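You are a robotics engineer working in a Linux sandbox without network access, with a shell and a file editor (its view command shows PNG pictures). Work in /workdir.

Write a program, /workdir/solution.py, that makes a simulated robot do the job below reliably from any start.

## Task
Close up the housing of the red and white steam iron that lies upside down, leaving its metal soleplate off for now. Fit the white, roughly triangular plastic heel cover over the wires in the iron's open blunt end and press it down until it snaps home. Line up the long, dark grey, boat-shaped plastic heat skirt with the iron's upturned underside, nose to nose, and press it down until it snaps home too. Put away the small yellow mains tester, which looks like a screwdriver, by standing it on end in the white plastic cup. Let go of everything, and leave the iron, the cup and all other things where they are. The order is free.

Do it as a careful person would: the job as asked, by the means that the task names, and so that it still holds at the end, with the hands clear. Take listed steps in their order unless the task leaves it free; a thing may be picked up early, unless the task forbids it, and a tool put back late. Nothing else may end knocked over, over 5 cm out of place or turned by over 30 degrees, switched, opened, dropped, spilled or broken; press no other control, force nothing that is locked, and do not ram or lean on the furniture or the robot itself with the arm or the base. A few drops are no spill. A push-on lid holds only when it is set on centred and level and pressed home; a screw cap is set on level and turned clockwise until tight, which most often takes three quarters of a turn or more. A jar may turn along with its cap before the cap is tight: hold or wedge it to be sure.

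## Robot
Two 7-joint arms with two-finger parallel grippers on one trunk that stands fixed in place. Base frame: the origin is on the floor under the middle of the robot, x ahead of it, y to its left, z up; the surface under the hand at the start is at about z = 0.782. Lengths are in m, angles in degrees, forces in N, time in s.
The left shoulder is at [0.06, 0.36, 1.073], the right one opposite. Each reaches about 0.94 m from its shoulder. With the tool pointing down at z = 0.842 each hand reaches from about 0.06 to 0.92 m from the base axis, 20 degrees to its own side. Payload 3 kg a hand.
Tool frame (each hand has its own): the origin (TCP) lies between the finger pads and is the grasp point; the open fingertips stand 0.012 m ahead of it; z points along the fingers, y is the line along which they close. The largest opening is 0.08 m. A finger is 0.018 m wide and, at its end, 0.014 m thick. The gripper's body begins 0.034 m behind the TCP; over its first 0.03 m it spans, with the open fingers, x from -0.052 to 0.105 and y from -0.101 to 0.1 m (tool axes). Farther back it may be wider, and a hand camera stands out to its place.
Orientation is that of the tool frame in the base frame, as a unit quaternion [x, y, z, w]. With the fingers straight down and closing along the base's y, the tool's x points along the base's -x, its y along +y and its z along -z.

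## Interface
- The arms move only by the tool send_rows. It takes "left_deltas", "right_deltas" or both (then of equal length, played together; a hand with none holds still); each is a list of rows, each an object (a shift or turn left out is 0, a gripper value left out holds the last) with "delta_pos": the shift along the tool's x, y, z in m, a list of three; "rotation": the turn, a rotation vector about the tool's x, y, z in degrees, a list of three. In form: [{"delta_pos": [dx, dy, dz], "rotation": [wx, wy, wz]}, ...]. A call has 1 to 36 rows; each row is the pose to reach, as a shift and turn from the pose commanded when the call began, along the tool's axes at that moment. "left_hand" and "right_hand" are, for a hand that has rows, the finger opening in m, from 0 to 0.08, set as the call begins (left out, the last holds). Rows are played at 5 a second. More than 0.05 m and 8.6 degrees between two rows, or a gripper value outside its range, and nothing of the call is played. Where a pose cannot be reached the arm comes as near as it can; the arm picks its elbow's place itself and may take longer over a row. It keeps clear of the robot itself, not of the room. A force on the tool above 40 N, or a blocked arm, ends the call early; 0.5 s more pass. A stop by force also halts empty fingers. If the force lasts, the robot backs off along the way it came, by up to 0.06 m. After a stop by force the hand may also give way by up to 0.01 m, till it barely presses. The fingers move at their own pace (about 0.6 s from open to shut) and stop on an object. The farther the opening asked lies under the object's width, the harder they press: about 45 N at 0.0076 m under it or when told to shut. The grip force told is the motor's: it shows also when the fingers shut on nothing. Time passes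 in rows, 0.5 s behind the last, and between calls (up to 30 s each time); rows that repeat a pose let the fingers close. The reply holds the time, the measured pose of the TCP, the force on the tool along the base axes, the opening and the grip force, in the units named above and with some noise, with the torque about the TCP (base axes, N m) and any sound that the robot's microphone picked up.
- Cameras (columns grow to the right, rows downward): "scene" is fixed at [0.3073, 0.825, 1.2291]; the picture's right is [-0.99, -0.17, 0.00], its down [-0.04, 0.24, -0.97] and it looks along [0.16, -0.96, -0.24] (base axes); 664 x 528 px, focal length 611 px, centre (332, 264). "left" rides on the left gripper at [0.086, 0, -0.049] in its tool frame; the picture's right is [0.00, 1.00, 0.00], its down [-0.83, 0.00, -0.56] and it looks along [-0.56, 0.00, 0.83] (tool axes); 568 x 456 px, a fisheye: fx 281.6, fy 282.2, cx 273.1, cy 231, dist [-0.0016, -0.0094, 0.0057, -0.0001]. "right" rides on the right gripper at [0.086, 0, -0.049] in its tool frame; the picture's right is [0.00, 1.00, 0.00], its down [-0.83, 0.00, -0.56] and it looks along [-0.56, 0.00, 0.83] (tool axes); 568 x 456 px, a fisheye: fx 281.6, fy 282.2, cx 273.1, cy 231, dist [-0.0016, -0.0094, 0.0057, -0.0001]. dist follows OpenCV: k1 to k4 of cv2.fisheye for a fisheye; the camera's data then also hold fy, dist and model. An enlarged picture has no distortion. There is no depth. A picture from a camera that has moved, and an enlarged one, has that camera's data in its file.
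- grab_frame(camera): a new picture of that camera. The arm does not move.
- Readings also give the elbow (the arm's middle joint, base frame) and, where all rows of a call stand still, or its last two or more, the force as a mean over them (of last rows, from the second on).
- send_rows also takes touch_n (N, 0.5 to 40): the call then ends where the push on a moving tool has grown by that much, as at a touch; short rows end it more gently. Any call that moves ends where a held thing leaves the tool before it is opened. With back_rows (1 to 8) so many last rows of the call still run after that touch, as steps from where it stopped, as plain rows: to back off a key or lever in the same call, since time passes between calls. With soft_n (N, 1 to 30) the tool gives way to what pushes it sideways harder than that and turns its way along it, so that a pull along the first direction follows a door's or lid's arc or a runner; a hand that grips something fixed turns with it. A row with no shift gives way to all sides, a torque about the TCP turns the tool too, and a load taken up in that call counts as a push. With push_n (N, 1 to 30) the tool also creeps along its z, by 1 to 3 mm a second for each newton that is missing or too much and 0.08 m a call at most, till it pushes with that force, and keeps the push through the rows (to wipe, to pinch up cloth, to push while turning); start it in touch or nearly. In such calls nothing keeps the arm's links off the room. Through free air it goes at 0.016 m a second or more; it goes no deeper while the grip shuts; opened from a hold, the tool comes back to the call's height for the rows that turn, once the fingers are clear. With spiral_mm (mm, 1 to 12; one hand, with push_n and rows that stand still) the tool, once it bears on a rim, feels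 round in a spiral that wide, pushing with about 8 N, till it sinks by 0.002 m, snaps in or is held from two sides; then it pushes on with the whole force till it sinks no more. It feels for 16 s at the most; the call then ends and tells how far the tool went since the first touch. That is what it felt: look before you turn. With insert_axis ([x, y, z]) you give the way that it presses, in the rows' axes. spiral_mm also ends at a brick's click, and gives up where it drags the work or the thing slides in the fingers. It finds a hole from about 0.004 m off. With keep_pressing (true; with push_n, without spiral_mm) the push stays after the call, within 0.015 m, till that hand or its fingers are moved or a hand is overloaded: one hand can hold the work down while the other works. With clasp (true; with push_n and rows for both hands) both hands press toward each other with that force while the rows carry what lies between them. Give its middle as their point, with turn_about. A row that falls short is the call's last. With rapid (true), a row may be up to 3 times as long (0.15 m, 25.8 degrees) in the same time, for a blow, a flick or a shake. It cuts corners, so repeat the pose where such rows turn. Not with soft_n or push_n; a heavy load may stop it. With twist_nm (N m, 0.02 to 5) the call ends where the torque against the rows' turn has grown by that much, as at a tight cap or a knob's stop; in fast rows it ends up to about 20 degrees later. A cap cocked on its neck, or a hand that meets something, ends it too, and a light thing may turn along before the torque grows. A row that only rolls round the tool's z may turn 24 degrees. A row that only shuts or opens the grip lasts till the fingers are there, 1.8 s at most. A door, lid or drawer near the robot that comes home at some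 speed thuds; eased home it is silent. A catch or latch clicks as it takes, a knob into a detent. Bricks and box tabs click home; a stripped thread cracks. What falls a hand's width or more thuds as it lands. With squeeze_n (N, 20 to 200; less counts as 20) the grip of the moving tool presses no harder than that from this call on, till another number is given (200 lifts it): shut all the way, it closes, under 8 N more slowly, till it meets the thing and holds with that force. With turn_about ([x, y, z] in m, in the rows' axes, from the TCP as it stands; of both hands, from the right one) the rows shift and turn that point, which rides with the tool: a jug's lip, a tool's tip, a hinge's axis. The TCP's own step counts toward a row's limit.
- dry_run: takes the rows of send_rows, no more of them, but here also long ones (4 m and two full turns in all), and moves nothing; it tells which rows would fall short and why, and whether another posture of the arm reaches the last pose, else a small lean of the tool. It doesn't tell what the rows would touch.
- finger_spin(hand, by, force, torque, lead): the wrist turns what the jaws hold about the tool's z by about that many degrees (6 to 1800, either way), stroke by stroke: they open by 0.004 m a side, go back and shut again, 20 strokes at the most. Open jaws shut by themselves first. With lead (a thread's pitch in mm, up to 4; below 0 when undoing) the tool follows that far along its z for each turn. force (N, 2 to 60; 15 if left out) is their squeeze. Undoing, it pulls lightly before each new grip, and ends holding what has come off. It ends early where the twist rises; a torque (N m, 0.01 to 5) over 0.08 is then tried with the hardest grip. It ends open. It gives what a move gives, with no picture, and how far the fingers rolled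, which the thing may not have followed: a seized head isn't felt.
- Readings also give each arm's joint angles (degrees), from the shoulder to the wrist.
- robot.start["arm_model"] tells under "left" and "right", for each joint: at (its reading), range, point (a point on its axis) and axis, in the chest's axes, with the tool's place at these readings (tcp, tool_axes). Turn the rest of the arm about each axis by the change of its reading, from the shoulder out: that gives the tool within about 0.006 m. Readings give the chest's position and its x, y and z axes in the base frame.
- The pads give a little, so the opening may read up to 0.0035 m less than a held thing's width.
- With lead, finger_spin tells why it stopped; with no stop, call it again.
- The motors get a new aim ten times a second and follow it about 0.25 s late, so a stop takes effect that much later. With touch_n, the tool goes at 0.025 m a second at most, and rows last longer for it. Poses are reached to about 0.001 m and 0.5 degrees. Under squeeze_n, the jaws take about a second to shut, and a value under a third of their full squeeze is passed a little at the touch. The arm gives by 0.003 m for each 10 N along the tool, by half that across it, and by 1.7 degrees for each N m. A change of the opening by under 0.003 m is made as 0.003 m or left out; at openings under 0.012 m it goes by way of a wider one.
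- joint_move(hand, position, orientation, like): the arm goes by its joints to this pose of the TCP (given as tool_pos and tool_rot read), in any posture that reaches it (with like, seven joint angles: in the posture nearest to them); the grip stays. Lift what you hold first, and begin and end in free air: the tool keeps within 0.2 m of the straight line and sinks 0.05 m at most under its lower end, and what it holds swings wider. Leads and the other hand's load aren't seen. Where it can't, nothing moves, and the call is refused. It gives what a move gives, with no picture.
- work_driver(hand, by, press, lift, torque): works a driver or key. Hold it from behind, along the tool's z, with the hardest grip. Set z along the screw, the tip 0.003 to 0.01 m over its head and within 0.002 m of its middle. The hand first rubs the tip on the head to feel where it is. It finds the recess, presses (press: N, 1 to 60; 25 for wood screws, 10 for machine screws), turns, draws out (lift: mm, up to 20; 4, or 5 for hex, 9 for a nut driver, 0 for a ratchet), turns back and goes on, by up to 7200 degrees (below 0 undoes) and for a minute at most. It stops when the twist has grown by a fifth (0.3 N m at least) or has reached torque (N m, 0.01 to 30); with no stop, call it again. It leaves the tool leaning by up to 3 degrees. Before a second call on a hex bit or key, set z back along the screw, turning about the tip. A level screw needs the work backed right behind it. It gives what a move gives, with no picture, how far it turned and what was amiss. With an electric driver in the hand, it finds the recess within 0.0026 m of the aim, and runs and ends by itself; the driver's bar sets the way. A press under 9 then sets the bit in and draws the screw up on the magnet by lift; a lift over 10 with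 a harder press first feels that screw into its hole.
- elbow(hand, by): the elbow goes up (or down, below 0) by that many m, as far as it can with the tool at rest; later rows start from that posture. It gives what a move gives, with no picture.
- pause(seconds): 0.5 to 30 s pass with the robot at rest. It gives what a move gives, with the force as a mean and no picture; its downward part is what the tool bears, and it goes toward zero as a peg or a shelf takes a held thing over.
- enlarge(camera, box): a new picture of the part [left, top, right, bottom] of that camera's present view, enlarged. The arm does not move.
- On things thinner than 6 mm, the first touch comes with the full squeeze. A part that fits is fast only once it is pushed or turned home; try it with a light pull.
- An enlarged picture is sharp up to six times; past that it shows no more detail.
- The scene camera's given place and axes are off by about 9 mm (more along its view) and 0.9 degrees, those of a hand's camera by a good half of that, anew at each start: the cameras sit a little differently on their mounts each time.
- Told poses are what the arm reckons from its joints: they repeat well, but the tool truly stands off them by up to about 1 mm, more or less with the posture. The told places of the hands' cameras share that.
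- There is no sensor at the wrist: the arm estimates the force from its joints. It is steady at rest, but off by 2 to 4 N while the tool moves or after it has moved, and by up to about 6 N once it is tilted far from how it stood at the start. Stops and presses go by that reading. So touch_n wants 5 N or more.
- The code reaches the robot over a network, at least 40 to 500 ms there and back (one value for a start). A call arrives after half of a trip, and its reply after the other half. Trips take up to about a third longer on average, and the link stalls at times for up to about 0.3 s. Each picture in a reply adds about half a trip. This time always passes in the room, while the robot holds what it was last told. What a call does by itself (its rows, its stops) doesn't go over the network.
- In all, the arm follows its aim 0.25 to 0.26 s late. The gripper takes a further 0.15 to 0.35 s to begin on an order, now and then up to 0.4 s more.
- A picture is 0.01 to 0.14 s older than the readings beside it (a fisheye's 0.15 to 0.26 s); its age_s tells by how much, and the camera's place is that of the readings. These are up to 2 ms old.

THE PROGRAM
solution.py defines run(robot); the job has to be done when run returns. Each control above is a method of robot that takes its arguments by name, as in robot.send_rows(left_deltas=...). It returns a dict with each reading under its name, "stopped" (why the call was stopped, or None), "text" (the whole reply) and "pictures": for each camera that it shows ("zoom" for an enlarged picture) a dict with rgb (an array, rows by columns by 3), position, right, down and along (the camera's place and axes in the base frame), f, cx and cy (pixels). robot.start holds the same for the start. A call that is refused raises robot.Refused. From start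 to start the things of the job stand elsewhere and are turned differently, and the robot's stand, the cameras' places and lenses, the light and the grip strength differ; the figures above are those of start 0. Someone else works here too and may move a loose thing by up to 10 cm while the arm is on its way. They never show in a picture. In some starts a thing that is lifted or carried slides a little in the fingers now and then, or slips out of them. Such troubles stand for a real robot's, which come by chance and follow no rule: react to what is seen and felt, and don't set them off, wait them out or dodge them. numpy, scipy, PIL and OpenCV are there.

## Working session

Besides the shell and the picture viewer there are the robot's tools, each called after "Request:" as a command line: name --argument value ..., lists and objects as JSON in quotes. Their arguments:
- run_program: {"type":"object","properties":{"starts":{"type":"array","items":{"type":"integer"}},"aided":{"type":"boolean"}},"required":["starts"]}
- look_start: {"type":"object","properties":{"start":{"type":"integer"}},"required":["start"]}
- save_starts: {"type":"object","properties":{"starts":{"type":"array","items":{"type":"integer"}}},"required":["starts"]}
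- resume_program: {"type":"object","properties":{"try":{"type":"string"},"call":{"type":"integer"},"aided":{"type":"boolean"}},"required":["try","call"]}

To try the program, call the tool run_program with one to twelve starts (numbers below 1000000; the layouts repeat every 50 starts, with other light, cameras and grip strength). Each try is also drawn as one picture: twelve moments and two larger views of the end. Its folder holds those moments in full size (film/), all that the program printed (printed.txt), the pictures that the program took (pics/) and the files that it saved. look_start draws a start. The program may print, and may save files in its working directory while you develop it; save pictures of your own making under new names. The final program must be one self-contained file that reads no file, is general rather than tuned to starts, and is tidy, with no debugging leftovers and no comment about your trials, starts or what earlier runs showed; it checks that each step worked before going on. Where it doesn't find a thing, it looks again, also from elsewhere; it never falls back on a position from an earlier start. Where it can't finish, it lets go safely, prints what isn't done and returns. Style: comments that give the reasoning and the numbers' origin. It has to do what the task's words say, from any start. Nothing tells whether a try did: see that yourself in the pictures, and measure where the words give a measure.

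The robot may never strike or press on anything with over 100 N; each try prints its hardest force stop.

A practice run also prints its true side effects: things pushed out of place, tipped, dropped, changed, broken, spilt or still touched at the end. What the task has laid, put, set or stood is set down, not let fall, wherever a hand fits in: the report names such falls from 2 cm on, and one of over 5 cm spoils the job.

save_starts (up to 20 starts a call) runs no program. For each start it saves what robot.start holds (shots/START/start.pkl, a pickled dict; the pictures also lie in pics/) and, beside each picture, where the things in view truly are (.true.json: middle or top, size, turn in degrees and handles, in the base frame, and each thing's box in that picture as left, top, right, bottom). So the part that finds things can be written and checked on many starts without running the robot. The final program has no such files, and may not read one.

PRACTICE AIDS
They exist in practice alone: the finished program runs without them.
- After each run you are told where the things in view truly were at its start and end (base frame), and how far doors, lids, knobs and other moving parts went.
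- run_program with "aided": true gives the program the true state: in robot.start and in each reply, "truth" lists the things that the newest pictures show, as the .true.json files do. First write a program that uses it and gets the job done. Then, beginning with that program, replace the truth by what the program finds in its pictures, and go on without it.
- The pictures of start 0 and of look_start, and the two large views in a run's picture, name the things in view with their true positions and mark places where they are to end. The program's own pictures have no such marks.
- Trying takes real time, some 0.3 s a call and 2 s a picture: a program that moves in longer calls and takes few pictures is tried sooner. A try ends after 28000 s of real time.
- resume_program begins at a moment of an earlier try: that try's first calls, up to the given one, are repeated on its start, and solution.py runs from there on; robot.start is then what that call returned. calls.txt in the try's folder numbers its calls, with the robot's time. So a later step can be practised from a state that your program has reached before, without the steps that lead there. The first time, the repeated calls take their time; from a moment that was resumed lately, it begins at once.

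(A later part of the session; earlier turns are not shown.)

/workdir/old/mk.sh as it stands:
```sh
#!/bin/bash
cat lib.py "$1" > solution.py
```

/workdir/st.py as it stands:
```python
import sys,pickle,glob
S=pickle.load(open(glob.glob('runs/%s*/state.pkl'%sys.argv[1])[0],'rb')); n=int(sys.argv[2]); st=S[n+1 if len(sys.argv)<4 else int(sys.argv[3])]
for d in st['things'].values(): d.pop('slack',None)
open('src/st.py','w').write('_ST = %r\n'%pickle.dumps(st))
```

```bash
cd /workdir && ls && cat mk.sh && wc -l src/*.py && cat src/st.py | head -30 && cat src/x4.py
```

```text
__pycache__
base.py
c1.py
c2.py
fit.py
lib.py
m1.pkl
mb.py
mc.py
mh.pkl
mh.py
mk.sh
ms.pkl
ms.py
of2.py
off.py
old
pics
runs
see.py
shots
solution.py
src
st.py
start0
t.py
vis.py
#!/bin/sh
# mk.sh -> development build; mk.sh final -> the program alone
cd /workdir; cat src/p1.py src/p2.py src/p3.py src/p4.py src/p5.py > solution.py
[ "$1" = final ] || cat src/dbg.py $1 >> solution.py
python -m py_compile solution.py && wc -l solution.py
   94 src/dbg.py
   83 src/p1.py
  126 src/p2.py
  282 src/p3.py
  221 src/p4.py
  486 src/p5.py
    1 src/st.py
   21 src/x1.py
   22 src/x2.py
   22 src/x3.py
    5 src/x4.py
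 1363 total
_ST = b'\x80\x04\x95X\x08\x00\x00\x00\x00\x00\x00}\x94(\x8c\x06things\x94}\x94(\x8c\x07housing\x94}\x94(\x8c\x04pose\x94\x8c\x16numpy._core.multiarray\x94\x8c\x0c_reconstruct\x94\x93\x94\x8c\x05numpy\x94\x8c\x07ndarray\x94\x93\x94K\x00\x85\x94C\x01b\x94\x87\x94R\x94(K\x01K\x04K\x04\x86\x94h\t\x8c\x05dtype\x94\x93\x94\x8c\x02f8\x94\x89\x88\x87\x94R\x94(K\x03\x8c\x01<\x94NNNJ\xff\xff\xff\xffJ\xff\xff\xff\xffK\x00t\x94b\x89C\x80\xbb\x1a\x85\x9f5\xb9\xda?[}\xcc4\xa9\x13\xed\xbfq\x93\x85\x13$\xe7^?\x17\x0b\x1c\xa7\xbc\xab\xec?m\xc3\x13\xf1\x97\x13\xed?\xf8eHqG\xb9\xda?\xa3\x14\x9f=/\xb2o?\x0b\xbe\x03\x89\x96\xcd\x8c\xbf\xe7\x9drmQ\xa0q\xbf\xde\xe6\x1c\xa5\xb0\xc2\x19?\xe1\x18o\x92\xec\xff\xef?\x1cT\xe5T\x9f\xca\xeb?\x00\x00\x00\x00\x00\x00\x00\x00\x00\x00\x00\x00\x00\x00\x00\x00\x00\x00\x00\x00\x00\x00\x00\x00\x00\x00\x00\x00\x00\x00\xf0?\x94t\x94b\x8c\x06astray\x94\x89\x8c\x04home\x94h\x08h\x0bK\x00\x85\x94h\r\x87\x94R\x94(K\x01K\x04K\x04\x86\x94h\x15\x89C\x80\xe7\xb4\x04\xb8fa\xda?9\xb8\xc3\xb6\xb1\'\xed\xbfL\xbc\xea\xe0\x1eXD?M\xbd\xfd\x11\xd9\xab\xec?\xc5*\xc9\xea\xae\'\xed?T&5\xa6ha\xda?ee\xe8\x98\x85\x92Y?\xb0\xcc\xe2</a\x8e\xbfP\x9e\xffX\xe3}[\xbf\x9f8K\x8ba^\x14\xbf\\\x1e\x95\n\xfd\xff\xef?\x19\xaeb\xf9\x07\xba\xeb?\x00\x00\x00\x00\x00\x00\x00\x00\x00\x00\x00\x00\x00\x00\x00\x00\x00\x00\x00\x00\x00\x00\x00\x00\x00\x00\x00\x00\x00\x00\xf0?\x94t\x94b\x8c\x04done\x94\x89u\x8c\x05skirt\x94}\x94(h\x05h\x08h\x0bK\x00\x85\x94h\r\x87\x94R\x94(K\x01K\x04K\x04\x86\x94h\x15\x89C\x80-\x150i\xea\x1b\xda?\xaa(\x05lC7\xed\xbf\xc9\xe8)\x8d\xc3Nl\xbfXR\xe5$\xed\xdf\xec?\xdc&\xd2&P7\xed?f&\xf7^\xed\x1b\xda?%\x94\x19\x1b5_A?}\xf6B\xe5\xa9\xb7n?\x12\xdfEH\x1eUN?|?\xcd\xd6\xdf\x9dk\xbf\x02G?/\xf3\xff\xef?<i|\xdd\x86\xc1\xed?\x00\x00\x00\x00\x00\x00\x00\x00\x00\x00\x00\x00\x00\x00\x00\x00\x00\x00\x00\x00\x00\x00\x00\x00\x00\x00\x00\x00\x00\x00\xf0?\x94t\x94bh\x1a\x89h\x1bh\x08h\x0bK\x00\x85\x94h\r\x87\x94R\x94(K\x01K\x04K\x04\x86\x94h\x15\x89C\x80~\xf25\xba\tj\xe1?\xa69\xd2\x0e\xc1\xd8\xea\xbf\x7f\x18\xd7f@\x89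;\xbf\xbe\xc6\x0b>\xf8:\xec?)\x1f\xc9\xc9\xc0\xd8\xea?\xb3o\xe2\x0c\nj\xe1?U\xdf;\xc0\xd1\x10?\xbf\xe4\xba\xd0\x04\xfet\x8f?*\r\xe4p \x86D?:C\xf3S\xa0\xc8\x18\xbf\x1a\xeeJ\x94\xff\xff\xef?Q\xe4u\xc2\x1a\xb8\xed?\x00\x00\x00\x00\x00\x00\x00\x00\x00\x00\x00\x00\x00\x00\x00\x00\x00\x00\x00\x00\x00\x00\x00\x00\x00\x00\x00\x00\x00\x00\xf0?\x94t\x94bh"\x88u\x8c\x05cover\x94}\x94(h\x05h\x08h\x0bK\x00\x85\x94h\r\x87\x94R\x94(K\x01K\x04K\x04\x86\x94h\x12\x8c\x02f8\x94\x89\x88\x87\x94R\x94(K\x03h\x16NNNJ\xff\xff\xff\xffJ\xff\xff\xff\xffK\x00t\x94b\x89C\x80\x0b]\x7f\x18r\x03\xd8?R\x1f\xba)}\xa9\xed\xbf\xe9\x11\xbb*\xc8\xf0@?\x13_\xa2\x7f`T\xe1?\x14\xbc`\x81|\xa9\xed\xbf\xea9\tfs\x03\xd8\xbf\xc0!\xc6\n,\xb5I\xbf\xd8\x1c\xb9\xe6\xc7\x0e\xc3?\x0f)\xa8,\x8e/N?\x91s\xe1jp:(\xbf\xdfh\x08\x13\xff\xff\xef\xbf\xa5\x1e`\x08\x9aO\xe9?\x00\x00\x00\x00\x00\x00\x00\x00\x00\x00\x00\x00\x00\x00\x00\x00\x00\x00\x00\x00\x00\x00\x00\x00\x00\x00\x00\x00\x00\x00\xf0?\x94t\x94bh\x1a\x89h\x1bh\x08h\x0bK\x00\x85\x94h\r\x87\x94R\x94(K\x01K\x04K\x04\x86\x94h\x15\x89C\x80\xd2c\xf4Sb7\xe9?:\xc9\xbd\xb1\x7f\xb3\xe3?\x00\x00\x00\x00\x00\x00\x00\x00\x1dZd;\xdfO\xe1?:\xc9\xbd\xb1\x7f\xb3\xe3\xbf\xd2c\xf4Sb7\xe9?\x00\x00\x00\x00\x00\x00\x00\x00\xdfO\x8d\x97n\x12\xc3?\x00\x00\x00\x00\x00\x00\x00\x00\x00\x00\x00\x00\x00\x00\x00\x00\x00\x00\x00\x00\x00\x00\xf0?H\xe1z\x14\xaeG\xe9?\x00\x00\x00\x00\x00\x00\x00\x00\x00\x00\x00\x00\x00\x00\x00\x00\x00\x00\x00\x00\x00\x00\x00\x00\x00\x00\x00\x00\x00\x00\xf0?\x94t\x94bh"\x89u\x8c\x06tester\x94}\x94(h\x05h\x08h\x0bK\x00\x85\x94h\r\x87\x94R\x94(K\x01K\x04K\x04\x86\x94h\x15\x89C\x80\x00\x00\x00\x00\x00\x00\xf0\xbf\x07\\\x143&\xa6\xa1\xbc\x00\x00\x00\x00\x00\x00\x00\x00333333\xdf?\x07\\\x143&\xa6\xa1<\x00\x00\x00\x00\x00\x00\xf0\xbf\x00\x00\x00\x00\x00\x00\x00\x00{\x14\xaeG\xe1z\xb4\xbf\x00\x00\x00\x00\x00\x00\x00\x00\x00\x00\x00\x00\x00\x00\x00\x00\x00\x00\x00\x00\x00\x00\xf0?\x08\xac\x1cZd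;\xe9?\x00\x00\x00\x00\x00\x00\x00\x00\x00\x00\x00\x00\x00\x00\x00\x00\x00\x00\x00\x00\x00\x00\x00\x00\x00\x00\x00\x00\x00\x00\xf0?\x94t\x94bh\x1a\x89h\x1bhGh"\x89u\x8c\x03cup\x94}\x94(h\x05h\x08h\x0bK\x00\x85\x94h\r\x87\x94R\x94(K\x01K\x04K\x04\x86\x94h\x15\x89C\x80\x00\x00\x00\x00\x00\x00\xf0?\x00\x00\x00\x00\x00\x00\x00\x00\x00\x00\x00\x00\x00\x00\x00\x00\x01M\x84\rO\xaf\xd8?\x00\x00\x00\x00\x00\x00\x00\x00\x00\x00\x00\x00\x00\x00\xf0?\x00\x00\x00\x00\x00\x00\x00\x00\x0cq\xac\x8b\xdbh\xb0?\x00\x00\x00\x00\x00\x00\x00\x00\x00\x00\x00\x00\x00\x00\x00\x00\x00\x00\x00\x00\x00\x00\xf0?\xa0\x1a/\xdd$\x06\xe9?\x00\x00\x00\x00\x00\x00\x00\x00\x00\x00\x00\x00\x00\x00\x00\x00\x00\x00\x00\x00\x00\x00\x00\x00\x00\x00\x00\x00\x00\x00\xf0?\x94t\x94bh\x1a\x89h\x1bNh"\x89uu\x8c\x03big\x94\x88\x8c\x04arms\x94]\x94((h\x08h\x0bK\x00\x85\x94h\r\x87\x94R\x94(K\x01K\t\x85\x94h\x15\x89CH\xc1\xffV\xb2c#`?\xc1\x04n\xdd\xcdSm?\x0e\xd6\xff9\xcc\x97\'\xbfN\x0b^\xf4\x15\xa4i?\x16\x18\xb2\xba\xd5s\x82?\xc4_\x935\xea!z\xbfa2U0*\xa9C?jH\xdcc\xe9CG?\x9e\x0c\x8e\x92W\xe78\xbf\x94t\x94bh\x08h\x0bK\x00\x85\x94h\r\x87\x94R\x94(K\x01K\x04K\x04\x86\x94h9\x89C\x80\x9cB\x93q%\xccq\xbf\xafy1P\xeb\xff\xef\xbf\x10)\xa8,\x8e/N\xbf\xec\xbf\xfe\x1f\xf5\xe3\xad\xbf.\xc5j*\xec\xff\xef?\xafu\xa5\xa0S\xccq\xbf\x92s\xe1jp:(?\x14\xc5E7ON\xb0?!\xfe\xe6\xcd\xb0\xc0(\xbf\xde\xef\xa2\xa8\xbe(N\xbf\xe0h\x08\x13\xff\xff\xef?\x00\x95\x04A\xc6\xcb~\xbf\x00\x00\x00\x00\x00\x00\x00\x00\x00\x00\x00\x00\x00\x00\x00\x00\x00\x00\x00\x00\x00\x00\x00\x00\x00\x00\x00\x00\x00\x00\xf0?\x94t\x94b]\x94K\x07a]\x94t\x94(h\x08h\x0bK\x00\x85\x94h\r\x87\x94R\x94(K\x01K\t\x85\x94h\x15\x89CH\xda\xe6\xc6\xf4\x84%.\xbf\x00:\xcc\x97\x17`o?\x1a\xff>\xe3\xc2\x81p\xbfg\xed\xb6\x0b\xcduj?\x9d\xdc\xefP\x14\xe8s\xbf]\xa7\x91\x96\xca\xdb\x81?\x00\x00\x00\x00\x00\x00\x00\x00\x00\x00\x00\x00\x00\x00\x00\x00\x00\x00\x00\x00\x00\x00\x00\x00\x94t\x94bh\x08h\x0bK\x00\x85\x94h\r\x87\x94R\x94(K\x01K\x04K\x04\x86\x94h\x15\x89C\x80w|\xf3\xf4\x85/m\xbf\xc9BOC\x96\xff\xef\xbfY\xc8\xb9\x06C:\x83?\x98\xa8{8\x10\xd4\xbe\xbf\x8b\xfd\x0f\xbf\xae1\xea\xbf\x18\x97\xa2l\xe6Id\xbf#\xa3\xf2\xc4\x8ea\xe2\xbf\x00\x80\xbc>\x8c4v?s\x85\xb8\xcb\x82a\xe2?\xf0\xa1I\x13\x1e\xee\x83\xbf\x81\xc0{\xb0E1\xea\xbf\xa0k\rN$[\x98?\x00\x00\x00\x00\x00\x00\x00\x00\x00\x00\x00\x00\x00\x00\x00\x00\x00\x00\x00\x00\x00\x00\x00\x00\x00\x00\x00\x00\x00\x00\xf0?\x94t\x94b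]\x94K\x00a]\x94t\x94eu.'
def run(robot):
  try:
    j = _resume(robot, _ST); j.cover.astray = True; j.left.load = None; j.left.park()
    succeeds(j.fit_cover); j.tidy_up()
  finally: _dump()
```

```bash
cd /workdir && cat src/p5.py
```

```text
# -------------------------------------------------------------------------------------------------------- the job

# Where the two parts sit on the housing once they are home, measured in pictures of the closed iron.
SKIRT_SEAT = mm(18.7, 1, 61) @ turn('z', 0.3)
COVER_SEAT = mm(-147, 0, 2) @ turn('y', 90)

# Slack for refine, in m and radians. A thing at rest is level, but the cover tips by up to 2 degrees on its bar.
RESTING = np.array([0.02, 0.02, 0.001, 0.002, 0.002, 0.2])
ROCKING = np.array([0.02, 0.02, 0.0015, 0.02, 0.02, 0.2])
FREE = np.array([0.02, 0.02, 0.02, 0.1, 0.1, 0.2])
KNOWN = np.array([0.0005, 0.0005, 0.001, 0.005, 0.005, 0.005])
ALONG_X = np.array([0.006, 0.0003, 0.0003, 0.002, 0.002, 0.002])

# A gripped thing can slide and turn only in the plane of the pads, which gives each grip its slack. The iron lies
# near the end of the arms' reach, so the hand works on it leaning toward its left flank, which faces the robot.
# The skirt is too wide for the jaws, but has an upright tab of 2.5 x 22 x 21 mm at its rear end.
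BY_TAB = Grip(mm(-121, 5, 23.5) @ turn('x', -35) @ turn('z', 90) @ DOWN, 0.02, (0.0015, 0.005),
              np.array([0.001, 0.004, 0.004, 0.006, 0.02, 0.01]))
# Shut fingertips press on its floor here, inside the rim that bears it, so that it does not tip.
SKIRT_PRESS = mm(-65, 20, 26) @ turn('x', -45) @ turn('z', 90) @ DOWN
# The cover goes on upright, held from above by its bar. The inner finger has to end above the housing's rear wall,
# or it is wedged in between the two.
BY_BAR = Grip(mm(-63.5, 3, 0) @ turn('y', -90) @ turn('x', -25) @ turn('z', 90) @ DOWN, 0.03, (0.011, 0.017),
              np.array([0.004, 0.004, 0.001, 0.01, 0.01, 0.05]))
# No grip from the table gives that, so the left hand picks it up and hands it over. If it lies hollow side up, it is
# taken by its wall. If not, the only parallel faces are those of the bar's ends, which project by 4 mm; the inner
# finger is slid up to the wall for that. The first grip of each list is the one that suits the handover.
BY_WALL = [Grip(mm(15, -37 * side, 8) @ turn('z', 20 * side + half_turn) @ DOWN, 0.022, (0.002, 0.007),
                np.array([0.004, 0.0015, 0.004, 0.015, 0.05, 0.03])) for half_turn in (0, 180) for side in (1, -1)]
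BY_END = [Grip(mm(-58.3, -63.5 * side, -7.5) @ turn('z', -90 * side * outward), 0.022, (0.006, 0.011),
               np.array([0.0015, 0.002, 0.004, 0.05, 0.015, 0.03]), 0.004 * outward)
          for outward in (1, -1) for side in (1, -1)]
# It is handed over above the bare mat, tip down, with the gripped side toward the left arm.
HANDOVER = shift(0.56, 0.04, 0.92) @ turn('z', 75) @ turn('y', 70)
HANDOVER_BY_WALL, HANDOVER_BY_END = HANDOVER @ turn('z', 15), HANDOVER @ turn('x', 180)
# The tester is taken with the fingertips 2 mm over the table. For the cup, it is taken at the end of its handle, and
# the hand leans toward that end, so that it still comes from above when the tester is upright.
BY_HANDLE = [Grip(mm(x, 0, 8.8) @ turn('y', -lean) @ turn('z', half_turn) @ DOWN, 0.03, (0.009, 0.016),
                  np.array([0.01, 0.001, 0.01, 0.001, 0.1, 0.02]))
             for x, lean, half_turn in ((-56, 12, 180), (-30, 0, 180), (-30, 0, 0))]

# A right fit bears out 0.5 to 0.95 of a model's edges, a wrong one under 0.35.
ENOUGH = 0.4
# The tester's yellowness is 0.7 and more; the board and the brass parts stay under 0.5.
YELLOW = 0.55
# Eye, target and heading of the right camera's views of the bench; the left takes their mirror images.
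# The wide range of headings is what tells an error of the mount from a shift of the scene.
SURVEY = [((0.42, -0.08, 1.15), (0.48, -0.03, 0.78), 0), ((0.45, -0.10, 1.00), (0.78, -0.06, 0.82), 0),
          ((0.60, 0.09, 1.12), (0.64, -0.03, 0.80), -50), ((0.64, -0.30, 1.10), (0.68, -0.03, 0.80), 90),
          ((0.78, -0.10, 1.20), (0.64, -0.04, 0.80), 140), ((0.80, -0.08, 1.22), (0.86, -0.05, 0.85), 140)]
# The bench is searched in squares round these points, since which edges show depends on where a thing lies.
PATCHES = [(x, y) for y in (0, -0.36, 0.36) for x in (0.44, 0.86)]
# Points on the gripper's body and camera, in the tool frame.
HAND = np.vstack([grid((-0.035, 0.0, 0.035), np.linspace(-0.1, 0.1, 9), z).reshape(-1, 3) for z in (-0.034, -0.08)]
                 + [grid((0.065, 0.105), (-0.025, 0.025), z).reshape(-1, 3) for z in (-0.034, -0.07)])
FINGERTIPS = grid((-0.009, 0.009), (-0.025, 0.025), 0.012).reshape(-1, 3)


class Thing:
    """Something to be found: its model, the heights at which its origin can rest, and what is known of it.

    The ways to pick it up are each an arm and a grip. The job can go on from a wanted one; a spare one only serves
    to lay the thing down where a wanted one is possible.
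    """

    def __init__(self, name, model, heights, wanted=(), spare=(), turns=range(0, 360, 4), slack=RESTING):
        self.name, self.model, self.heights, self.turns, self.slack = name, model, heights, turns, slack
        self.wanted, self.ways = wanted, [*wanted, *spare]
        self.pose = None     # where it was last known to be
        self.astray = False  # whether it has since fallen or been moved
        self.home = None     # where it was first found, which is a clear place to put it down
        self.failed = []     # the numbers of the ways that have failed since it was last picked up
        self.laid = []       # the turns with which it has been put back, of which the least used are tried first
        self.presses = 0     # how often it has been pressed
        self.done = False

    @property
    def aside(self):
        """A part that twice has not snapped is set this far (mm) to one side of where its seat seems to be."""
        return (0, 0, 1.3, -1.3)[self.presses % 4]


def yellowness(view, points):
    pixels = view.project(points)
    return sample(view.colours[..., 2], pixels[None])[0] * view.inside(pixels)


class Job:
    def __init__(self, robot):
        self.link = Link(robot)
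        left, right = self.left, self.right = self.link.arms
        self.housing = Thing('iron', HOUSING, [BOARD + 0.061])
        self.skirt = Thing('heat skirt', SKIRT, [BOARD + 0.122, BOARD, TABLE], [(right, BY_TAB)])
        self.cover = Thing('heel cover', COVER[len(HOLLOW):], [TABLE + 0.007, BOARD + 0.007],
                           [(left, BY_WALL[0]), (left, BY_END[0])], itertools.product((left, right), BY_WALL + BY_END),
                           slack=ROCKING)
        self.tester = Thing('mains tester', TESTER, [TABLE + 0.0065, BOARD + 0.0065],
                            [(right, BY_HANDLE[0])], itertools.product((right, left), BY_HANDLE[1:]))
        self.cup = Thing('cup', CUP, [TABLE], turns=[0])
        self.overview, self.calibrated = [], False

    def other(self, arm):
        return self.right if arm is self.left else self.left

    # ---- finding things

    def sweep(self, arm):
        """Look the bench over with one arm, while the other keeps out of the way."""
        self.other(arm).park()
        views, mirror = [], np.array([1, -arm.side, 1])
        for eye, target, heading in SURVEY:
            goal = viewpoint(mirror * eye, mirror * target, turn('z', -arm.side * heading)[:3, 1])
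            (arm.move if views else arm.fly)(goal)
            views.append(arm.look())
        return views

    def survey(self):
        """Calibrate the cameras, unless that has been done, and so get an overview of the bench."""
        if not self.calibrated:
            self.overview = self.sweep(self.left) + self.sweep(self.right)
            errors, gap = calibrate(self.overview)
            if gap > 0.0012:  # the arms' own errors leave gaps of about 0.5 mm
                raise Setback('the cameras could not be calibrated')
            self.left.error, self.right.error, self.calibrated = errors['left'], errors['right'], True

    def spot(self, thing, views, middles, span, hand=None, enough=ENOUGH):
        """Search the views for the thing at rest within span of the middles. Returns whether it is there."""
        found, share = None, enough
        for height, (x, y, *_) in itertools.product(thing.heights, middles):
            start = shift(x, y, height)
            guesses = search(thing.model, start, start, views, span, thing.turns, 0.003 if span < 0.2 else 0.004)
            if thing is self.tester:  # so small a shape is matched by clutter too, so its colour has to be right
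                core = np.outer(np.linspace(-0.06, 0.035, 20), (1, 0, 0))
                guesses = [T for T in guesses if max(np.median(yellowness(v, apply(T, core))) for v in views) > YELLOW]
                guesses = guesses[:1]
            if guesses and (fit := best_fit(thing.model, guesses, thing.slack, views, hand))[1] > share:
                found, share = fit
            if share > enough + 0.13:
                break
        if found is not None:
            self.note(thing, found, views, hand)
        return found is not None

    def note(self, thing, found, views, hand):
        """Take note of a thing's pose. The cover's outline is the same either way up, so its hollow has to show."""
        if thing is self.cover:
            found = found if found[2, 2] > 0 else found @ turn('x', 180)
            if best_fit(HOLLOW, [found], KNOWN, views, hand)[1] < 0.45:
                found = best_fit(COVER, [found @ turn('x', 180)], thing.slack, views, hand)[0]
        thing.pose, thing.astray = found, False
        if thing.home is None:
            thing.home = found

    def find(self, thing):
        """Look for a thing whose place is not known: where it was last seen, and then all over the bench."""
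        def spotted(views):
            # Seen from afar and from all sides, less of a model is borne out; a closer look always follows.
            return self.spot(thing, views, PATCHES, 0.22, enough=0.3)

        self.survey()
        if thing.astray:
            x, y, _ = place(thing.pose)
            arm = self.left if y > -0.05 else self.right
            self.other(arm).park()
            for aside, heading in ((0, 0), (0.08, 60), (-0.08, -60)):
                arm.fly(shift(min(x, 0.72), y + aside, CRUISE + 0.02) @ turn('z', heading) @ DOWN, width=0.08)
                if self.spot(thing, [arm.look((x, y, BOARD), 0.25)], [(x, y)], 0.18, arm.name):
                    return
        elif thing.pose is not None or spotted(self.overview):
            return
        if not (spotted(self.sweep(self.left)) or spotted(self.sweep(self.right))):
            raise Setback(f'the {thing.name} is not to be seen')

    def track(self, thing, views, hand):
        """Follow a resting thing that has probably stayed where it was, but may have been shifted by 0.1 m."""
        found, share = best_fit(thing.model, [thing.pose], thing.slack, views, hand)
        if share < 0.7:
            guesses = search(thing.model, thing.pose, thing.pose, views, 0.012, range(-6, 7, 2), 0.003)
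            found, share = best_fit(thing.model, [found] + guesses, thing.slack, views, hand)
        if share > 0.5:
            self.note(thing, found, views, hand)
        elif not self.spot(thing, views, [place(thing.pose)], 0.13, hand):
            thing.astray = True
            raise Setback(f'the {thing.name} is no longer where it was')

    def see_in_hand(self, arm, model, views, hand):
        """Measure how the load sits in the fingers, in which it may have slid by up to 25 mm."""
        pads = arm.pose @ turn('x', 90)
        guesses = [arm.load_pose] + search(model, arm.load_pose, pads, views, 0.025, range(-24, 25, 3), 0.002)
        found, share = best_fit(model, guesses, arm.grip.slack, views, hand)
        arm.check_load()
        if share < 0.3:
            raise Setback(f'the {arm.load.name} does not show in the {arm.name} hand')
        arm.load.pose, arm.hold = found, inverse(found) @ arm.pose

    def watch_iron(self):
        self.left.watch(self.housing.pose @ mm(z=20), (100, 290, 70))

    def see_iron(self):
        """Find the iron in pictures from the right hand, which works on it, and from its flank. Returns them."""
        nose, hand = apply(self.housing.pose, (0.13, 0, 0)), place(self.right.pose)
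        views = [self.right.look(), self.left.look((nose + hand) / 2, np.linalg.norm(nose - hand) / 2 + 0.03)]
        self.track(self.housing, views, 'right')
        return views

    def see_on_iron(self, part, model, views):
        """Measure the housing and a part in the same pictures, so that the cameras' errors drop out of their
        relative pose. Returns the part's pose on the housing."""
        right = self.right
        if right.load:
            self.see_in_hand(right, model, views, 'right')
        slack = right.grip.slack if right.load else FREE / 4
        (self.housing.pose, part.pose), (_, share) = refine(
            [(self.housing.model, self.housing.pose, RESTING), (model, part.pose, slack)], views, 'right')
        if right.load:
            right.hold = inverse(part.pose) @ right.pose
        elif share < 0.3:
            part.astray = True
            raise Setback(f'the {part.name} is not where it was left')
        return inverse(self.housing.pose) @ part.pose

    # ---- picking up and putting down

    def has_room(self, tool):
        """Whether the hand comes from above, and its body keeps about 10 mm from the cup and the iron."""
        x, y, z = apply(inverse(self.cup.pose) @ tool, HAND).T
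        at_cup = (np.hypot(x, y) < 0.047) & (z < 0.135)  # as high as the tester stands in it
        at_iron = np.abs(apply(inverse(self.housing.pose) @ tool, HAND)) < (0.155, 0.07, 0.08)
        return tool[2, 2] < -0.7 and not at_cup.any() and not at_iron.all(1).any()

    def way_to(self, thing):
        """The number of the first way that has room and is within reach. Those that have failed come last."""
        for number in sorted(range(len(thing.ways)), key=thing.failed.count):
            arm, grip = thing.ways[number]
            if self.has_room(thing.pose @ grip.pose):
                self.other(arm).park()
                if arm.reaches(thing.pose @ grip.pose):
                    return number
        thing.astray = True
        raise Setback(f'no hand can get at the {thing.name}')

    def approach(self, thing, arm, grip):
        """Come down over a thing in two stages, with a look at each. Returns whether it is still as it was."""
        views = []
        for height in (0.14, 0.04):
            before = thing.pose
            above = shift(z=height) @ before @ grip.pose
            arm.move(*arm.flight(above) if height > 0.1 else [above], width=grip.opening)
            views.append(arm.look())
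            self.track(thing, views[-1:], arm.name)
            if not near(before, thing.pose, height / 5, 8):
                return False
        thing.pose = best_fit(thing.model, [thing.pose], thing.slack, views, arm.name)[0]
        return True

    def pick(self, thing):
        """Pick a thing up in one of the wanted ways. If only a spare one is possible, first put it back with that."""
        for needed in (self.housing, self.cup, thing):
            self.find(needed)
        for _ in range(6):
            number = self.way_to(thing)
            arm, grip = thing.ways[number]
            if not self.approach(thing, arm, grip):
                continue
            thing.failed.append(number)
            goal = thing.pose @ grip.pose
            goal = shift(z=max(0, TABLE + 0.002 - apply(goal, FINGERTIPS)[:, 2].min())) @ goal
            entry = goal @ shift(x=grip.entry)
            arm.move(shift(z=0.03) @ entry, entry, goal, step=0.01, touch=TOUCH)
            if not near(arm.pose, goal, 0.0025):
                raise Setback(f'something is in the way at the {thing.name}')
            arm.close_on(thing, grip)
            thing.failed.clear()
            if number < len(thing.wanted):
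                return
            self.put_back(arm)
        raise Setback(f'the {thing.name} does not stay put')

    def convey(self, arm, goal):
        """Lift the load clear of the cup, and of the iron if that is near; take it across; only then turn it."""
        here = arm.load_pose
        by_iron = near(here, self.housing.pose, 0.3)
        lowest = here[2, 3] - 0.008 - 0.066 * np.hypot(*here[2, :2])  # cover and tester reach 66 mm from their middles
        high = shift(z=max(0.02, (BOARD + 0.16 if by_iron else TABLE + 0.125) - lowest)) @ here
        arm.carry(shift(z=0.005) @ here, shift(z=0.02) @ here, high, shift(*(place(goal) - place(here))[:2]) @ high, goal)

    def put_back(self, arm):
        """Lay the load where it was first found, turned so that this hand and then a wanted grip have room."""
        def handy(where):
            return any(self.has_room(where @ grip.pose) and abs(taker.twist(where @ grip.pose)[0]) < 100
                       for taker, grip in thing.wanted)

        thing = arm.load
        home = thing.home if (thing.home @ arm.grip.pose)[2, 2] < 0 else thing.home @ turn('x', 180)
        turns = sorted(range(-150, 181, 30), key=lambda d: (not handy(home @ turn('z', d)), thing.laid.count(d), abs(d)))
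        for degrees in turns:
            where = home @ turn('z', degrees)
            if self.has_room(where @ arm.hold) and arm.reaches(where @ arm.hold):
                thing.laid.append(degrees)
                break
        else:
            raise Setback(f'there is no room to put the {thing.name} back')
        self.convey(arm, shift(z=0.13) @ where)
        arm.carry(shift(z=0.025) @ where)
        arm.set_down(0.028)
        thing.pose = where

    # ---- heat skirt

    def lay_skirt(self, seat):
        """Lift the skirt by its tab and lay it on its seat. Sliding it there would drag the housing along."""
        right = self.right
        self.pick(self.skirt)
        self.watch_iron()
        rise = max(0.012, (self.housing.pose @ seat)[2, 3] + 0.012 - self.skirt.pose[2, 3])
        right.move(shift(z=rise) @ right.pose, step=0.005)
        for gap in (12, 5):
            right.carry(self.housing.pose @ mm(z=gap) @ seat, step=0.01)
            self.see_on_iron(self.skirt, SKIRT, self.see_iron())
            if not near(right.hold, BY_TAB.pose, 0.008, 6):
                raise Setback('the heat skirt has slid in the fingers')
        # Unsnapped, it rests 1 mm over its seat. Going by touch would make the leaning hand give way sideways.
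        right.carry(*(self.housing.pose @ mm(z=gap) @ seat for gap in (5, 1)), step=0.002)
        right.release(0.035)

    def fit_skirt(self):
        right, seat = self.right, mm(y=self.skirt.aside) @ SKIRT_SEAT
        self.lay_skirt(seat)
        if not near(self.see_on_iron(self.skirt, SKIRT, self.see_iron()), mm(z=1) @ seat, 0.003, 2):
            raise Setback('the heat skirt lies off its seat')
        goal = self.housing.pose @ seat @ SKIRT_PRESS
        right.move(shift(z=0.03) @ goal, width=0.0)
        right.move(goal, step=0.005)
        self.skirt.presses += 1
        if not right.press_home():
            raise Setback('the heat skirt did not snap home')
        self.housing.model = np.vstack([HOUSING, placed(SKIRT_SEAT, SKIRT)])
        self.skirt.done = True

    # ---- heel cover

    def hand_over(self, giver, shown, grip):
        """Pass the cover to the other hand, which takes it with this grip where it is shown."""
        taker = self.other(giver)
        self.convey(giver, shown)
        taker.fly(shown @ grip.pose @ shift(z=-0.09), width=grip.opening)
        self.see_in_hand(giver, COVER, [taker.look(), giver.look()], taker.name)
        goal = self.cover.pose @ grip.pose
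        taker.move(goal @ shift(z=-0.04), goal, step=0.015)
        taker.close_on(self.cover, grip)
        giver.release(0.12)

    def upright(self, x, y, z):
        """The cover's pose when it is turned as on its seat and stands this far (mm, iron's axes) off it."""
        return self.housing.pose @ mm(x, y, z) @ COVER_SEAT

    def back_off_heel(self):
        """Take the cover away from the heel the way it came: over the lugs, clear of the wires, and up."""
        x, y, z = 1000 * (place(inverse(self.housing.pose) @ self.right.load_pose) - place(COVER_SEAT))
        if abs(y) < 30 and z < 45:
            here = self.right.pose
            away = [shift(*self.housing.pose[:3, :3] @ (step / 1000)) @ here
                    for step in np.array([(0, 0, max(0, 6 - z)), (min(0, -9 - x), 0, max(0, 6 - z)),
                                          (min(0, -10 - x), 0, max(0, 28 - z)), (min(0, -25 - x), 0, 50 - z)])]
            self.right.move(*away, step=0.008)

    def take_cover(self):
        """Get the cover into the right hand, held by its bar, and measure it there while both cameras show it all."""
        left, right = self.left, self.right
        self.pick(self.cover)
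        self.hand_over(left, HANDOVER_BY_WALL if left.grip is BY_WALL[0] else HANDOVER_BY_END, BY_BAR)
        self.see_in_hand(right, COVER, [right.look(), left.look(place(right.load_pose), 0.09)], 'right')
        if not (near(right.hold, BY_BAR.pose, 0.012, 15) and -0.069 < right.hold[0, 3] < -0.061):
            raise Setback('the heel cover sits badly in the fingers')

    def fit_cover(self):
        right, aside = self.right, self.cover.aside
        self.take_cover()
        right.carry(self.upright(-40, 290, 55))
        self.watch_iron()
        self.track(self.housing, [self.left.look(place(self.housing.pose), 0.17)], 'left')
        right.carry(self.upright(-25, 0, 50), self.upright(-23, 0, 38))
        # Here the iron hides it from the flank. But if it has slid, then downward, and its bar shows that.
        guesses = [right.load_pose @ mm(slid) for slid in (0, 3, 6, 9, 12)]
        right.hold = inverse(best_fit(COVER, guesses, ALONG_X, self.see_iron()[:1], 'right')[0]) @ right.pose
        # The wires stick out of the heel, so it comes down over them; then its bar passes over the lugs.
        right.carry(self.upright(-9, 0, 28), self.upright(-8, aside, 8), step=0.01)
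        right.carry(self.upright(1, aside, 7), self.upright(1, aside, 2), step=0.002)
        snaps, self.cover.presses = self.link.snaps, self.cover.presses + 1
        if not right.press_home():
            raise Setback('the heel cover did not snap home')
        right.release(0.04)
        self.cover.done = self.link.snaps > snaps
        if not self.cover.done:
            self.cover.astray = True
            raise Setback('the heel cover has come off again')

    # ---- mains tester

    def tester_in_cup(self):
        """Whether two views from different sides show yellow in the same place just over the cup's rim."""
        views = []
        for eye in ((40, 280, 100), (120, 100, 220)):
            self.left.watch(shift(*place(self.cup.pose)) @ mm(z=100), eye)
            views.append(self.left.look(apply(self.cup.pose, (0, 0, 0.07)), 0.11))
        self.track(self.cup, views, 'left')
        ticks = np.arange(-0.05, 0.05, 0.002)
        points = apply(self.cup.pose, grid(ticks, ticks, 0.112)).reshape(-1, 3)
        return np.sum(np.all([yellowness(view, points) > YELLOW for view in views], 0)) > 8

    def stand_tester(self):
        left, right = self.left, self.right

        def standing(where, height, lean=0):
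            """Blade down, its tip so high over a cup's floor, and the hand on the far side of that."""
            return (shift(*place(where)[:2], TABLE + 0.003 + height) @ turn('z', -30) @ shift(x=0.01) @ turn('x', lean)
                    @ turn('y', 90) @ mm(-66))

        self.pick(self.tester)
        left.watch(shift(*place(self.cup.pose)) @ mm(z=130), (40, 280, 100))
        self.convey(right, standing(self.tester.home, 0.12))
        right.carry(standing(self.cup.pose, 0.12))
        views = [right.look(), left.look(apply(self.cup.pose, (0, 0, 0.13)), 0.17)]
        self.track(self.cup, views[1:], 'left')
        self.see_in_hand(right, TESTER, views, 'right')
        cup = self.cup.pose
        right.carry(standing(cup, 0.12), standing(cup, 0.02), standing(cup, 0.012, 10), step=0.02)
        right.carry(standing(cup, -0.01, 10), step=0.002, touch=5)
        right.release(0.06)
        right.park()
        self.tester.done = self.tester_in_cup()
        if not self.tester.done:
            self.tester.astray = True
            raise Setback('the mains tester does not show in the cup')

    # ---- the whole

    def unload(self):
        """Put down whatever is held. The bar grip cannot lay the cover flat, so that is handed back first."""
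        if self.right.load is self.cover and self.right.grip is BY_BAR:
            self.back_off_heel()
            self.left.park()
            self.hand_over(self.right, HANDOVER_BY_WALL, BY_WALL[0])
        for arm in self.link.arms:
            if arm.load is self.skirt:
                arm.set_down(0.03)
            elif arm.load:
                self.clear(self.other(arm))
                self.put_back(arm)

    def clear(self, arm):
        """Back a hand out along its fingers and park it. What it could not put back it sets down where it is."""
        if arm.load:
            arm.set_down(arm.load_pose[2, 3] - TABLE)
        elif arm.pose[2, 3] < CRUISE:
            arm.nudge(-0.03 * arm.pose[:3, 2])
        arm.park()

    def tidy_up(self):
        for step in (self.unload, lambda: self.clear(self.left), lambda: self.clear(self.right)):
            for _ in range(3):
                if succeeds(step):
                    break


def succeeds(step):
    try:
        step()
    except Setback as trouble:
        print(f'Setback: {trouble}.')
        return False
    return True


def run(robot):
    job = Job(robot)
    # The tester goes first, which clears the mat for the handover. The cover goes last, since the skirt's edges help
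    # to measure where it belongs.
    for thing, step, tries in ((job.tester, job.stand_tester, 12), (job.skirt, job.fit_skirt, 10),
                               (job.cover, job.fit_cover, 20)):
        for _ in range(tries):
            succeeds(step)
            job.tidy_up()
            if thing.done:
                break
        print(f'The {thing.name} is in place.' if thing.done else f'NOT DONE: the {thing.name} is not in place.')
```

```bash
cd /workdir && cat src/p1.py src/p4.py
```

```text
"""Snap the heat skirt and the heel cover onto the iron, and stand the mains tester in the cup.

Both hand cameras first look the bench over from many sides. Those pictures calibrate the cameras' mounts and show
where the things are: each is known by a wire model of its edges, which is searched for and then fitted to the
pictures. Every grip and every placing is preceded by a new look, and a step that goes wrong is begun again from
what the cameras then show.

Poses are 4 x 4 matrices in metres. The parts' own dimensions are written in millimetres.
"""
import functools
import itertools
from typing import NamedTuple

import cv2
import numpy as np
from scipy.interpolate import make_interp_spline
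from scipy.ndimage import maximum_filter
from scipy.optimize import least_squares
from scipy.spatial.transform import Rotation

# ---------------------------------------------------------------------------------------------------------- poses

UP = np.array([0.0, 0.0, 1.0])


def unit(v):
    v = np.asarray(v, float)
    return v / np.linalg.norm(v, axis=-1, keepdims=True)


def pose(rotation, position):
    T = np.eye(4)
    T[:3, :3], T[:3, 3] = rotation, position
    return T


def shift(x=0.0, y=0.0, z=0.0):
    return pose(np.eye(3), (x, y, z))


def mm(x=0.0, y=0.0, z=0.0):
    return shift(x / 1000, y / 1000, z / 1000)


def turn(axis, degrees):
    return pose(Rotation.from_euler(axis, degrees, degrees=True).as_matrix(), (0, 0, 0))


def spin(vector):
    return pose(Rotation.from_rotvec(vector).as_matrix(), (0, 0, 0))


def inverse(T):
    return pose(T[:3, :3].T, -T[:3, :3].T @ T[:3, 3])


def apply(T, points):
    return np.asarray(points, float) @ T[:3, :3].T + T[:3, 3]


def place(T):
    return T[:3, 3]


def rotvec(T):
    return Rotation.from_matrix(T[:3, :3]).as_rotvec()


def axes(z, y, position=(0, 0, 0)):
    """The pose with this z axis whose y axis lies nearest to the given one."""
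    z = unit(z)
    y = unit(np.asarray(y) - z * np.dot(y, z))
    return pose(np.column_stack([np.cross(y, z), y, z]), position)


def angle(a, b):
    return np.degrees(np.linalg.norm(rotvec(inverse(a) @ b)))


def near(a, b, distance, degrees=180):
    return np.linalg.norm(place(b) - place(a)) <= distance and angle(a, b) <= degrees


# ----------------------------------------------------------------------------------------------------------- arms

# Fingers straight down, closing along y, with the camera toward the robot. This turn is its own inverse.
DOWN = turn('y', 180)
# A hand at this height clears the iron, the tallest thing on the bench, by 0.1 m.
CRUISE = 1.06
# The force reading is off by up to 4 N in motion, so a touch has to be stronger than that.
TOUCH = 7


class Setback(Exception):
    """A step has not gone as it should, and has to be begun again."""


class Grip(NamedTuple):
    """A way to hold a thing."""
    pose: np.ndarray   # of the tool, in the thing's frame
    opening: float     # of the fingers before and after
    thickness: tuple   # the least and the most that they may read when shut
    slack: np.ndarray  # how the thing can shift and turn in them, as refine takes it
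    entry: float = 0   # the open hand comes down this far along its x from the pose, and then slides in


class Link:
    """The robot's controls, with the newest readings and a count of the snaps heard, less the pops that undid them."""

    def __init__(self, robot):
        self.robot, self.readings, self.snaps = robot, dict(robot.start), 0
        self.arms = Arm(self, 'left'), Arm(self, 'right')

    def call(self, control, **arguments):
        try:
            reply = getattr(self.robot, control)(**arguments)
        except self.robot.Refused as why:
            raise Setback(f'{control} was refused: {why}') from None
        self.readings.update(reply)
        heard = reply['text'].partition('heard:')[2].partition('\n')[0]
        self.snaps += heard.count('snap') - heard.count('pop')
        return reply


class Arm:
    """One arm with its gripper and camera. Its poses are in the calibrated frame that both arms share."""

    def __init__(self, link, name):
        self.link, self.name = link, name
        self.side = 1 if name == 'left' else -1
        self.error = np.zeros(9)
        self.lens = link.readings['pictures'].get(name)
        self.load = None  # the thing in the fingers,
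        self.grip = None  # the way it was taken,
        self.hold = None  # and the tool's pose in its frame as last measured

    def reading(self, what):
        return self.link.readings[f'{self.name}_{what}']

    @property
    def told(self):
        return pose(Rotation.from_quat(self.reading('tool_rot')).as_matrix(), self.reading('tool_pos'))

    @property
    def pose(self):
        return shift(*self.error[6:]) @ self.told

    @property
    def load_pose(self):
        return self.pose @ inverse(self.hold)

    def twist(self, T):
        """Split an orientation into the wrist's twist from the middle of its range (degrees) and the tool's lean.

        The last joint turns 166 degrees each way from a heading of 64 degrees toward the other arm. Paths are laid
        in these terms, so that they never try to go round through the joint's stop.
        """
        T = turn('z', 64 * self.side) @ T @ DOWN
        _, _, z, w = Rotation.from_matrix(T[:3, :3]).as_quat()
        twist = (np.degrees(2 * np.arctan2(z, w)) + 180) % 360 - 180
        return twist, rotvec(turn('z', -twist) @ T)

    def path(self, waypoints, step):
        """Poses from here through the waypoints, no more than step and 8.3 degrees (a row's limit: 8.6) apart."""
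        poses, a = [], self.pose
        for b in waypoints:
            (twist_a, lean_a), (twist_b, lean_b) = self.twist(a), self.twist(b)

            def between(t):
                heading = twist_a + t * (twist_b - twist_a) - 64 * self.side
                return (shift(*place(a) + t * (place(b) - place(a))) @ turn('z', heading)
                        @ spin(lean_a + t * (lean_b - lean_a)) @ DOWN)

            degrees = 10 * max(angle(between(t), between(t + 0.1)) for t in (0, 0.45, 0.9))
            count = int(max(np.linalg.norm(place(b) - place(a)) / step, degrees / 8.3)) + 1
            poses += [between(t) for t in np.arange(1, count + 1) / count]
            a = b
        return poses

    def rows(self, start, poses):
        steps = [inverse(start) @ T for T in poses]
        return {f'{self.name}_deltas': [{'delta_pos': place(T).tolist(), 'rotation': np.degrees(rotvec(T)).tolist()}
                                        for T in steps]}

    def send(self, start, poses, width=None, touch=None):
        """Play poses as rows, and check that the load is still there. Returns why the call stopped, if it did."""
        options = {key: value for key, value in ((f'{self.name}_hand', width), ('touch_n', touch)) if value is not None}
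        stopped = self.link.call('send_rows', **self.rows(start, poses), **options)['stopped']
        for arm in self.link.arms:
            arm.check_load()
        return stopped

    def check_load(self):
        told_so = f'({self.name} hand): the held thing left' in self.link.readings['text']
        if self.load and (told_so or self.reading('width') < self.grip.thickness[0]):
            thing, thing.pose, thing.astray, self.load = self.load, self.load_pose, True, None
            raise Setback(f'the {thing.name} slipped out of the {self.name} hand')

    def move(self, *waypoints, step=0.04, width=None, touch=None):
        """Go through the waypoints. Returns whether it ended early at a touch, which only touch allows."""
        start, poses = self.pose, self.path(waypoints, step) + [waypoints[-1]] * 2
        for first in range(0, len(poses), 36):
            part = poses[first:first + 36]
            if stopped := self.send(start, part, width, touch):
                if touch:
                    return True
                raise Setback(f'the {self.name} arm was {stopped}')
            start, width = part[-1], None
        if not near(self.pose, waypoints[-1], 0.008, 4):
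            raise Setback(f'the {self.name} arm fell short of its goal')
        return False

    def flight(self, goal):
        """Waypoints to a goal: straight if it is close by, else over everything."""
        if near(self.pose, goal, 0.04, 15):
            return [goal]
        return [shift(z=max(0, CRUISE - T[2, 3])) @ T for T in (self.pose, goal)] + [goal]

    def fly(self, goal, width=None):
        if width is not None or not near(self.pose, goal, 0.002, 1):
            self.move(*self.flight(goal), width=width)

    def reaches(self, goal):
        if abs(self.twist(goal)[0]) > 155:
            return False
        poses = self.path(self.flight(goal), 0.1)
        poses = poses[::-int(np.ceil(len(poses) / 36))][::-1]
        return 'short by' not in self.link.call('dry_run', **self.rows(self.pose, poses))['text']

    def park(self):
        """Go high up in front of its own shoulder, out of the other arm's way."""
        goal = shift(0.55, 0.42 * self.side, 1.15) @ turn('z', -64 * self.side) @ DOWN
        try:
            self.fly(goal)
        except Setback:  # a stretched arm cannot go straight up, but it can draw in toward a point over its shoulder
            self.nudge(0.1 * unit((0.06, 0.36 * self.side, 1.4) - place(self.pose)))
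            self.fly(goal)

    def nudge(self, way):
        """Shift the empty hand slowly by this vector, or by as much of it as the arm can reach."""
        goal = shift(*way) @ self.pose
        self.send(self.pose, self.path([goal], 0.02) + [goal])

    def carry(self, *poses, **options):
        """Like move, with the waypoints given for the load."""
        return self.move(*(T @ self.hold for T in poses), **options)

    def set_fingers(self, width):
        """Five rows at rest cover the gripper's delay and its travel. Returns why it stopped early, if it did."""
        rows = self.rows(self.pose, [self.pose] * 5)
        return self.link.call('send_rows', **rows, **{f'{self.name}_hand': width})['stopped']

    def close_on(self, thing, grip):
        """Grip the thing where the hand now is, and check by the opening that it holds the part that was meant."""
        if self.set_fingers(0.0) or not grip.thickness[0] <= self.reading('width') <= grip.thickness[1]:
            self.set_fingers(grip.opening)
            raise Setback(f'the {self.name} hand missed the {thing.name}')
        self.load, self.grip, self.hold = thing, grip, inverse(thing.pose) @ self.pose

    def release(self, distance):
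        """Let go, and back out along the fingers."""
        self.load.pose, self.load = self.load_pose, None
        self.set_fingers(self.grip.opening)
        self.nudge(-distance * self.pose[:3, 2])

    def set_down(self, depth):
        """Lower the load by up to depth until it touches, and let go."""
        self.move(shift(z=-depth) @ self.pose, step=0.005, touch=TOUCH)
        self.release(0.04)

    def press_home(self):
        """Press straight down in steps of 2 mm until a snap is heard; then ease off. Returns whether it snapped.

        Push fits take 30 N at the most, and these are home within 7 mm. The arm gives by about a millimetre for each
        newton here, so the steps raise the force gently, and what the tool has not followed has to be taken back.
        """
        snaps, top, sent = self.link.snaps, self.pose[2, 3], 0.0
        while (self.link.snaps == snaps and self.reading('wrist_force')[2] < 33 and sent < 0.05
               and top - self.pose[2, 3] < 0.012):
            if self.send(self.pose, [mm(z=-2) @ self.pose] * 2):
                return self.link.snaps > snaps
            sent += 0.002
        self.send(self.pose, [shift(z=sent - (top - self.pose[2, 3])) @ self.pose] * 3)
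        return self.link.snaps > snaps

    def look(self, target=None, radius=None):
        """Take a picture: the whole view, or an enlargement of what lies within radius of the target."""
        if target is None or self.lens is None:
            picture = self.lens = self.link.call('grab_frame', camera=self.name)['pictures'][self.name]
        else:
            whole = View(self.lens, self.told, self.name)
            whole.T = self.pose @ MOUNT
            middle = whole.project(np.asarray(target))
            half = whole.focal[0] * np.arctan(radius / np.linalg.norm(target - whole.eye))
            box = np.clip([middle - half, middle + half], 0, np.array(whole.rgb.shape[1::-1]) - 1)
            picture = self.link.call('enlarge', camera=self.name, box=box.astype(int).ravel().tolist())['pictures']['zoom']
        return View(picture, self.told, self.name).correct(self.error)

    def watch(self, frame, eye):
        """Put the camera at eye (mm in frame), facing frame's origin, with the hand above it, clear of the bench."""
        eye = apply(frame, np.array(eye) / 1000)
        self.fly(viewpoint(eye, place(frame), np.cross(UP, place(frame) - eye)))
```

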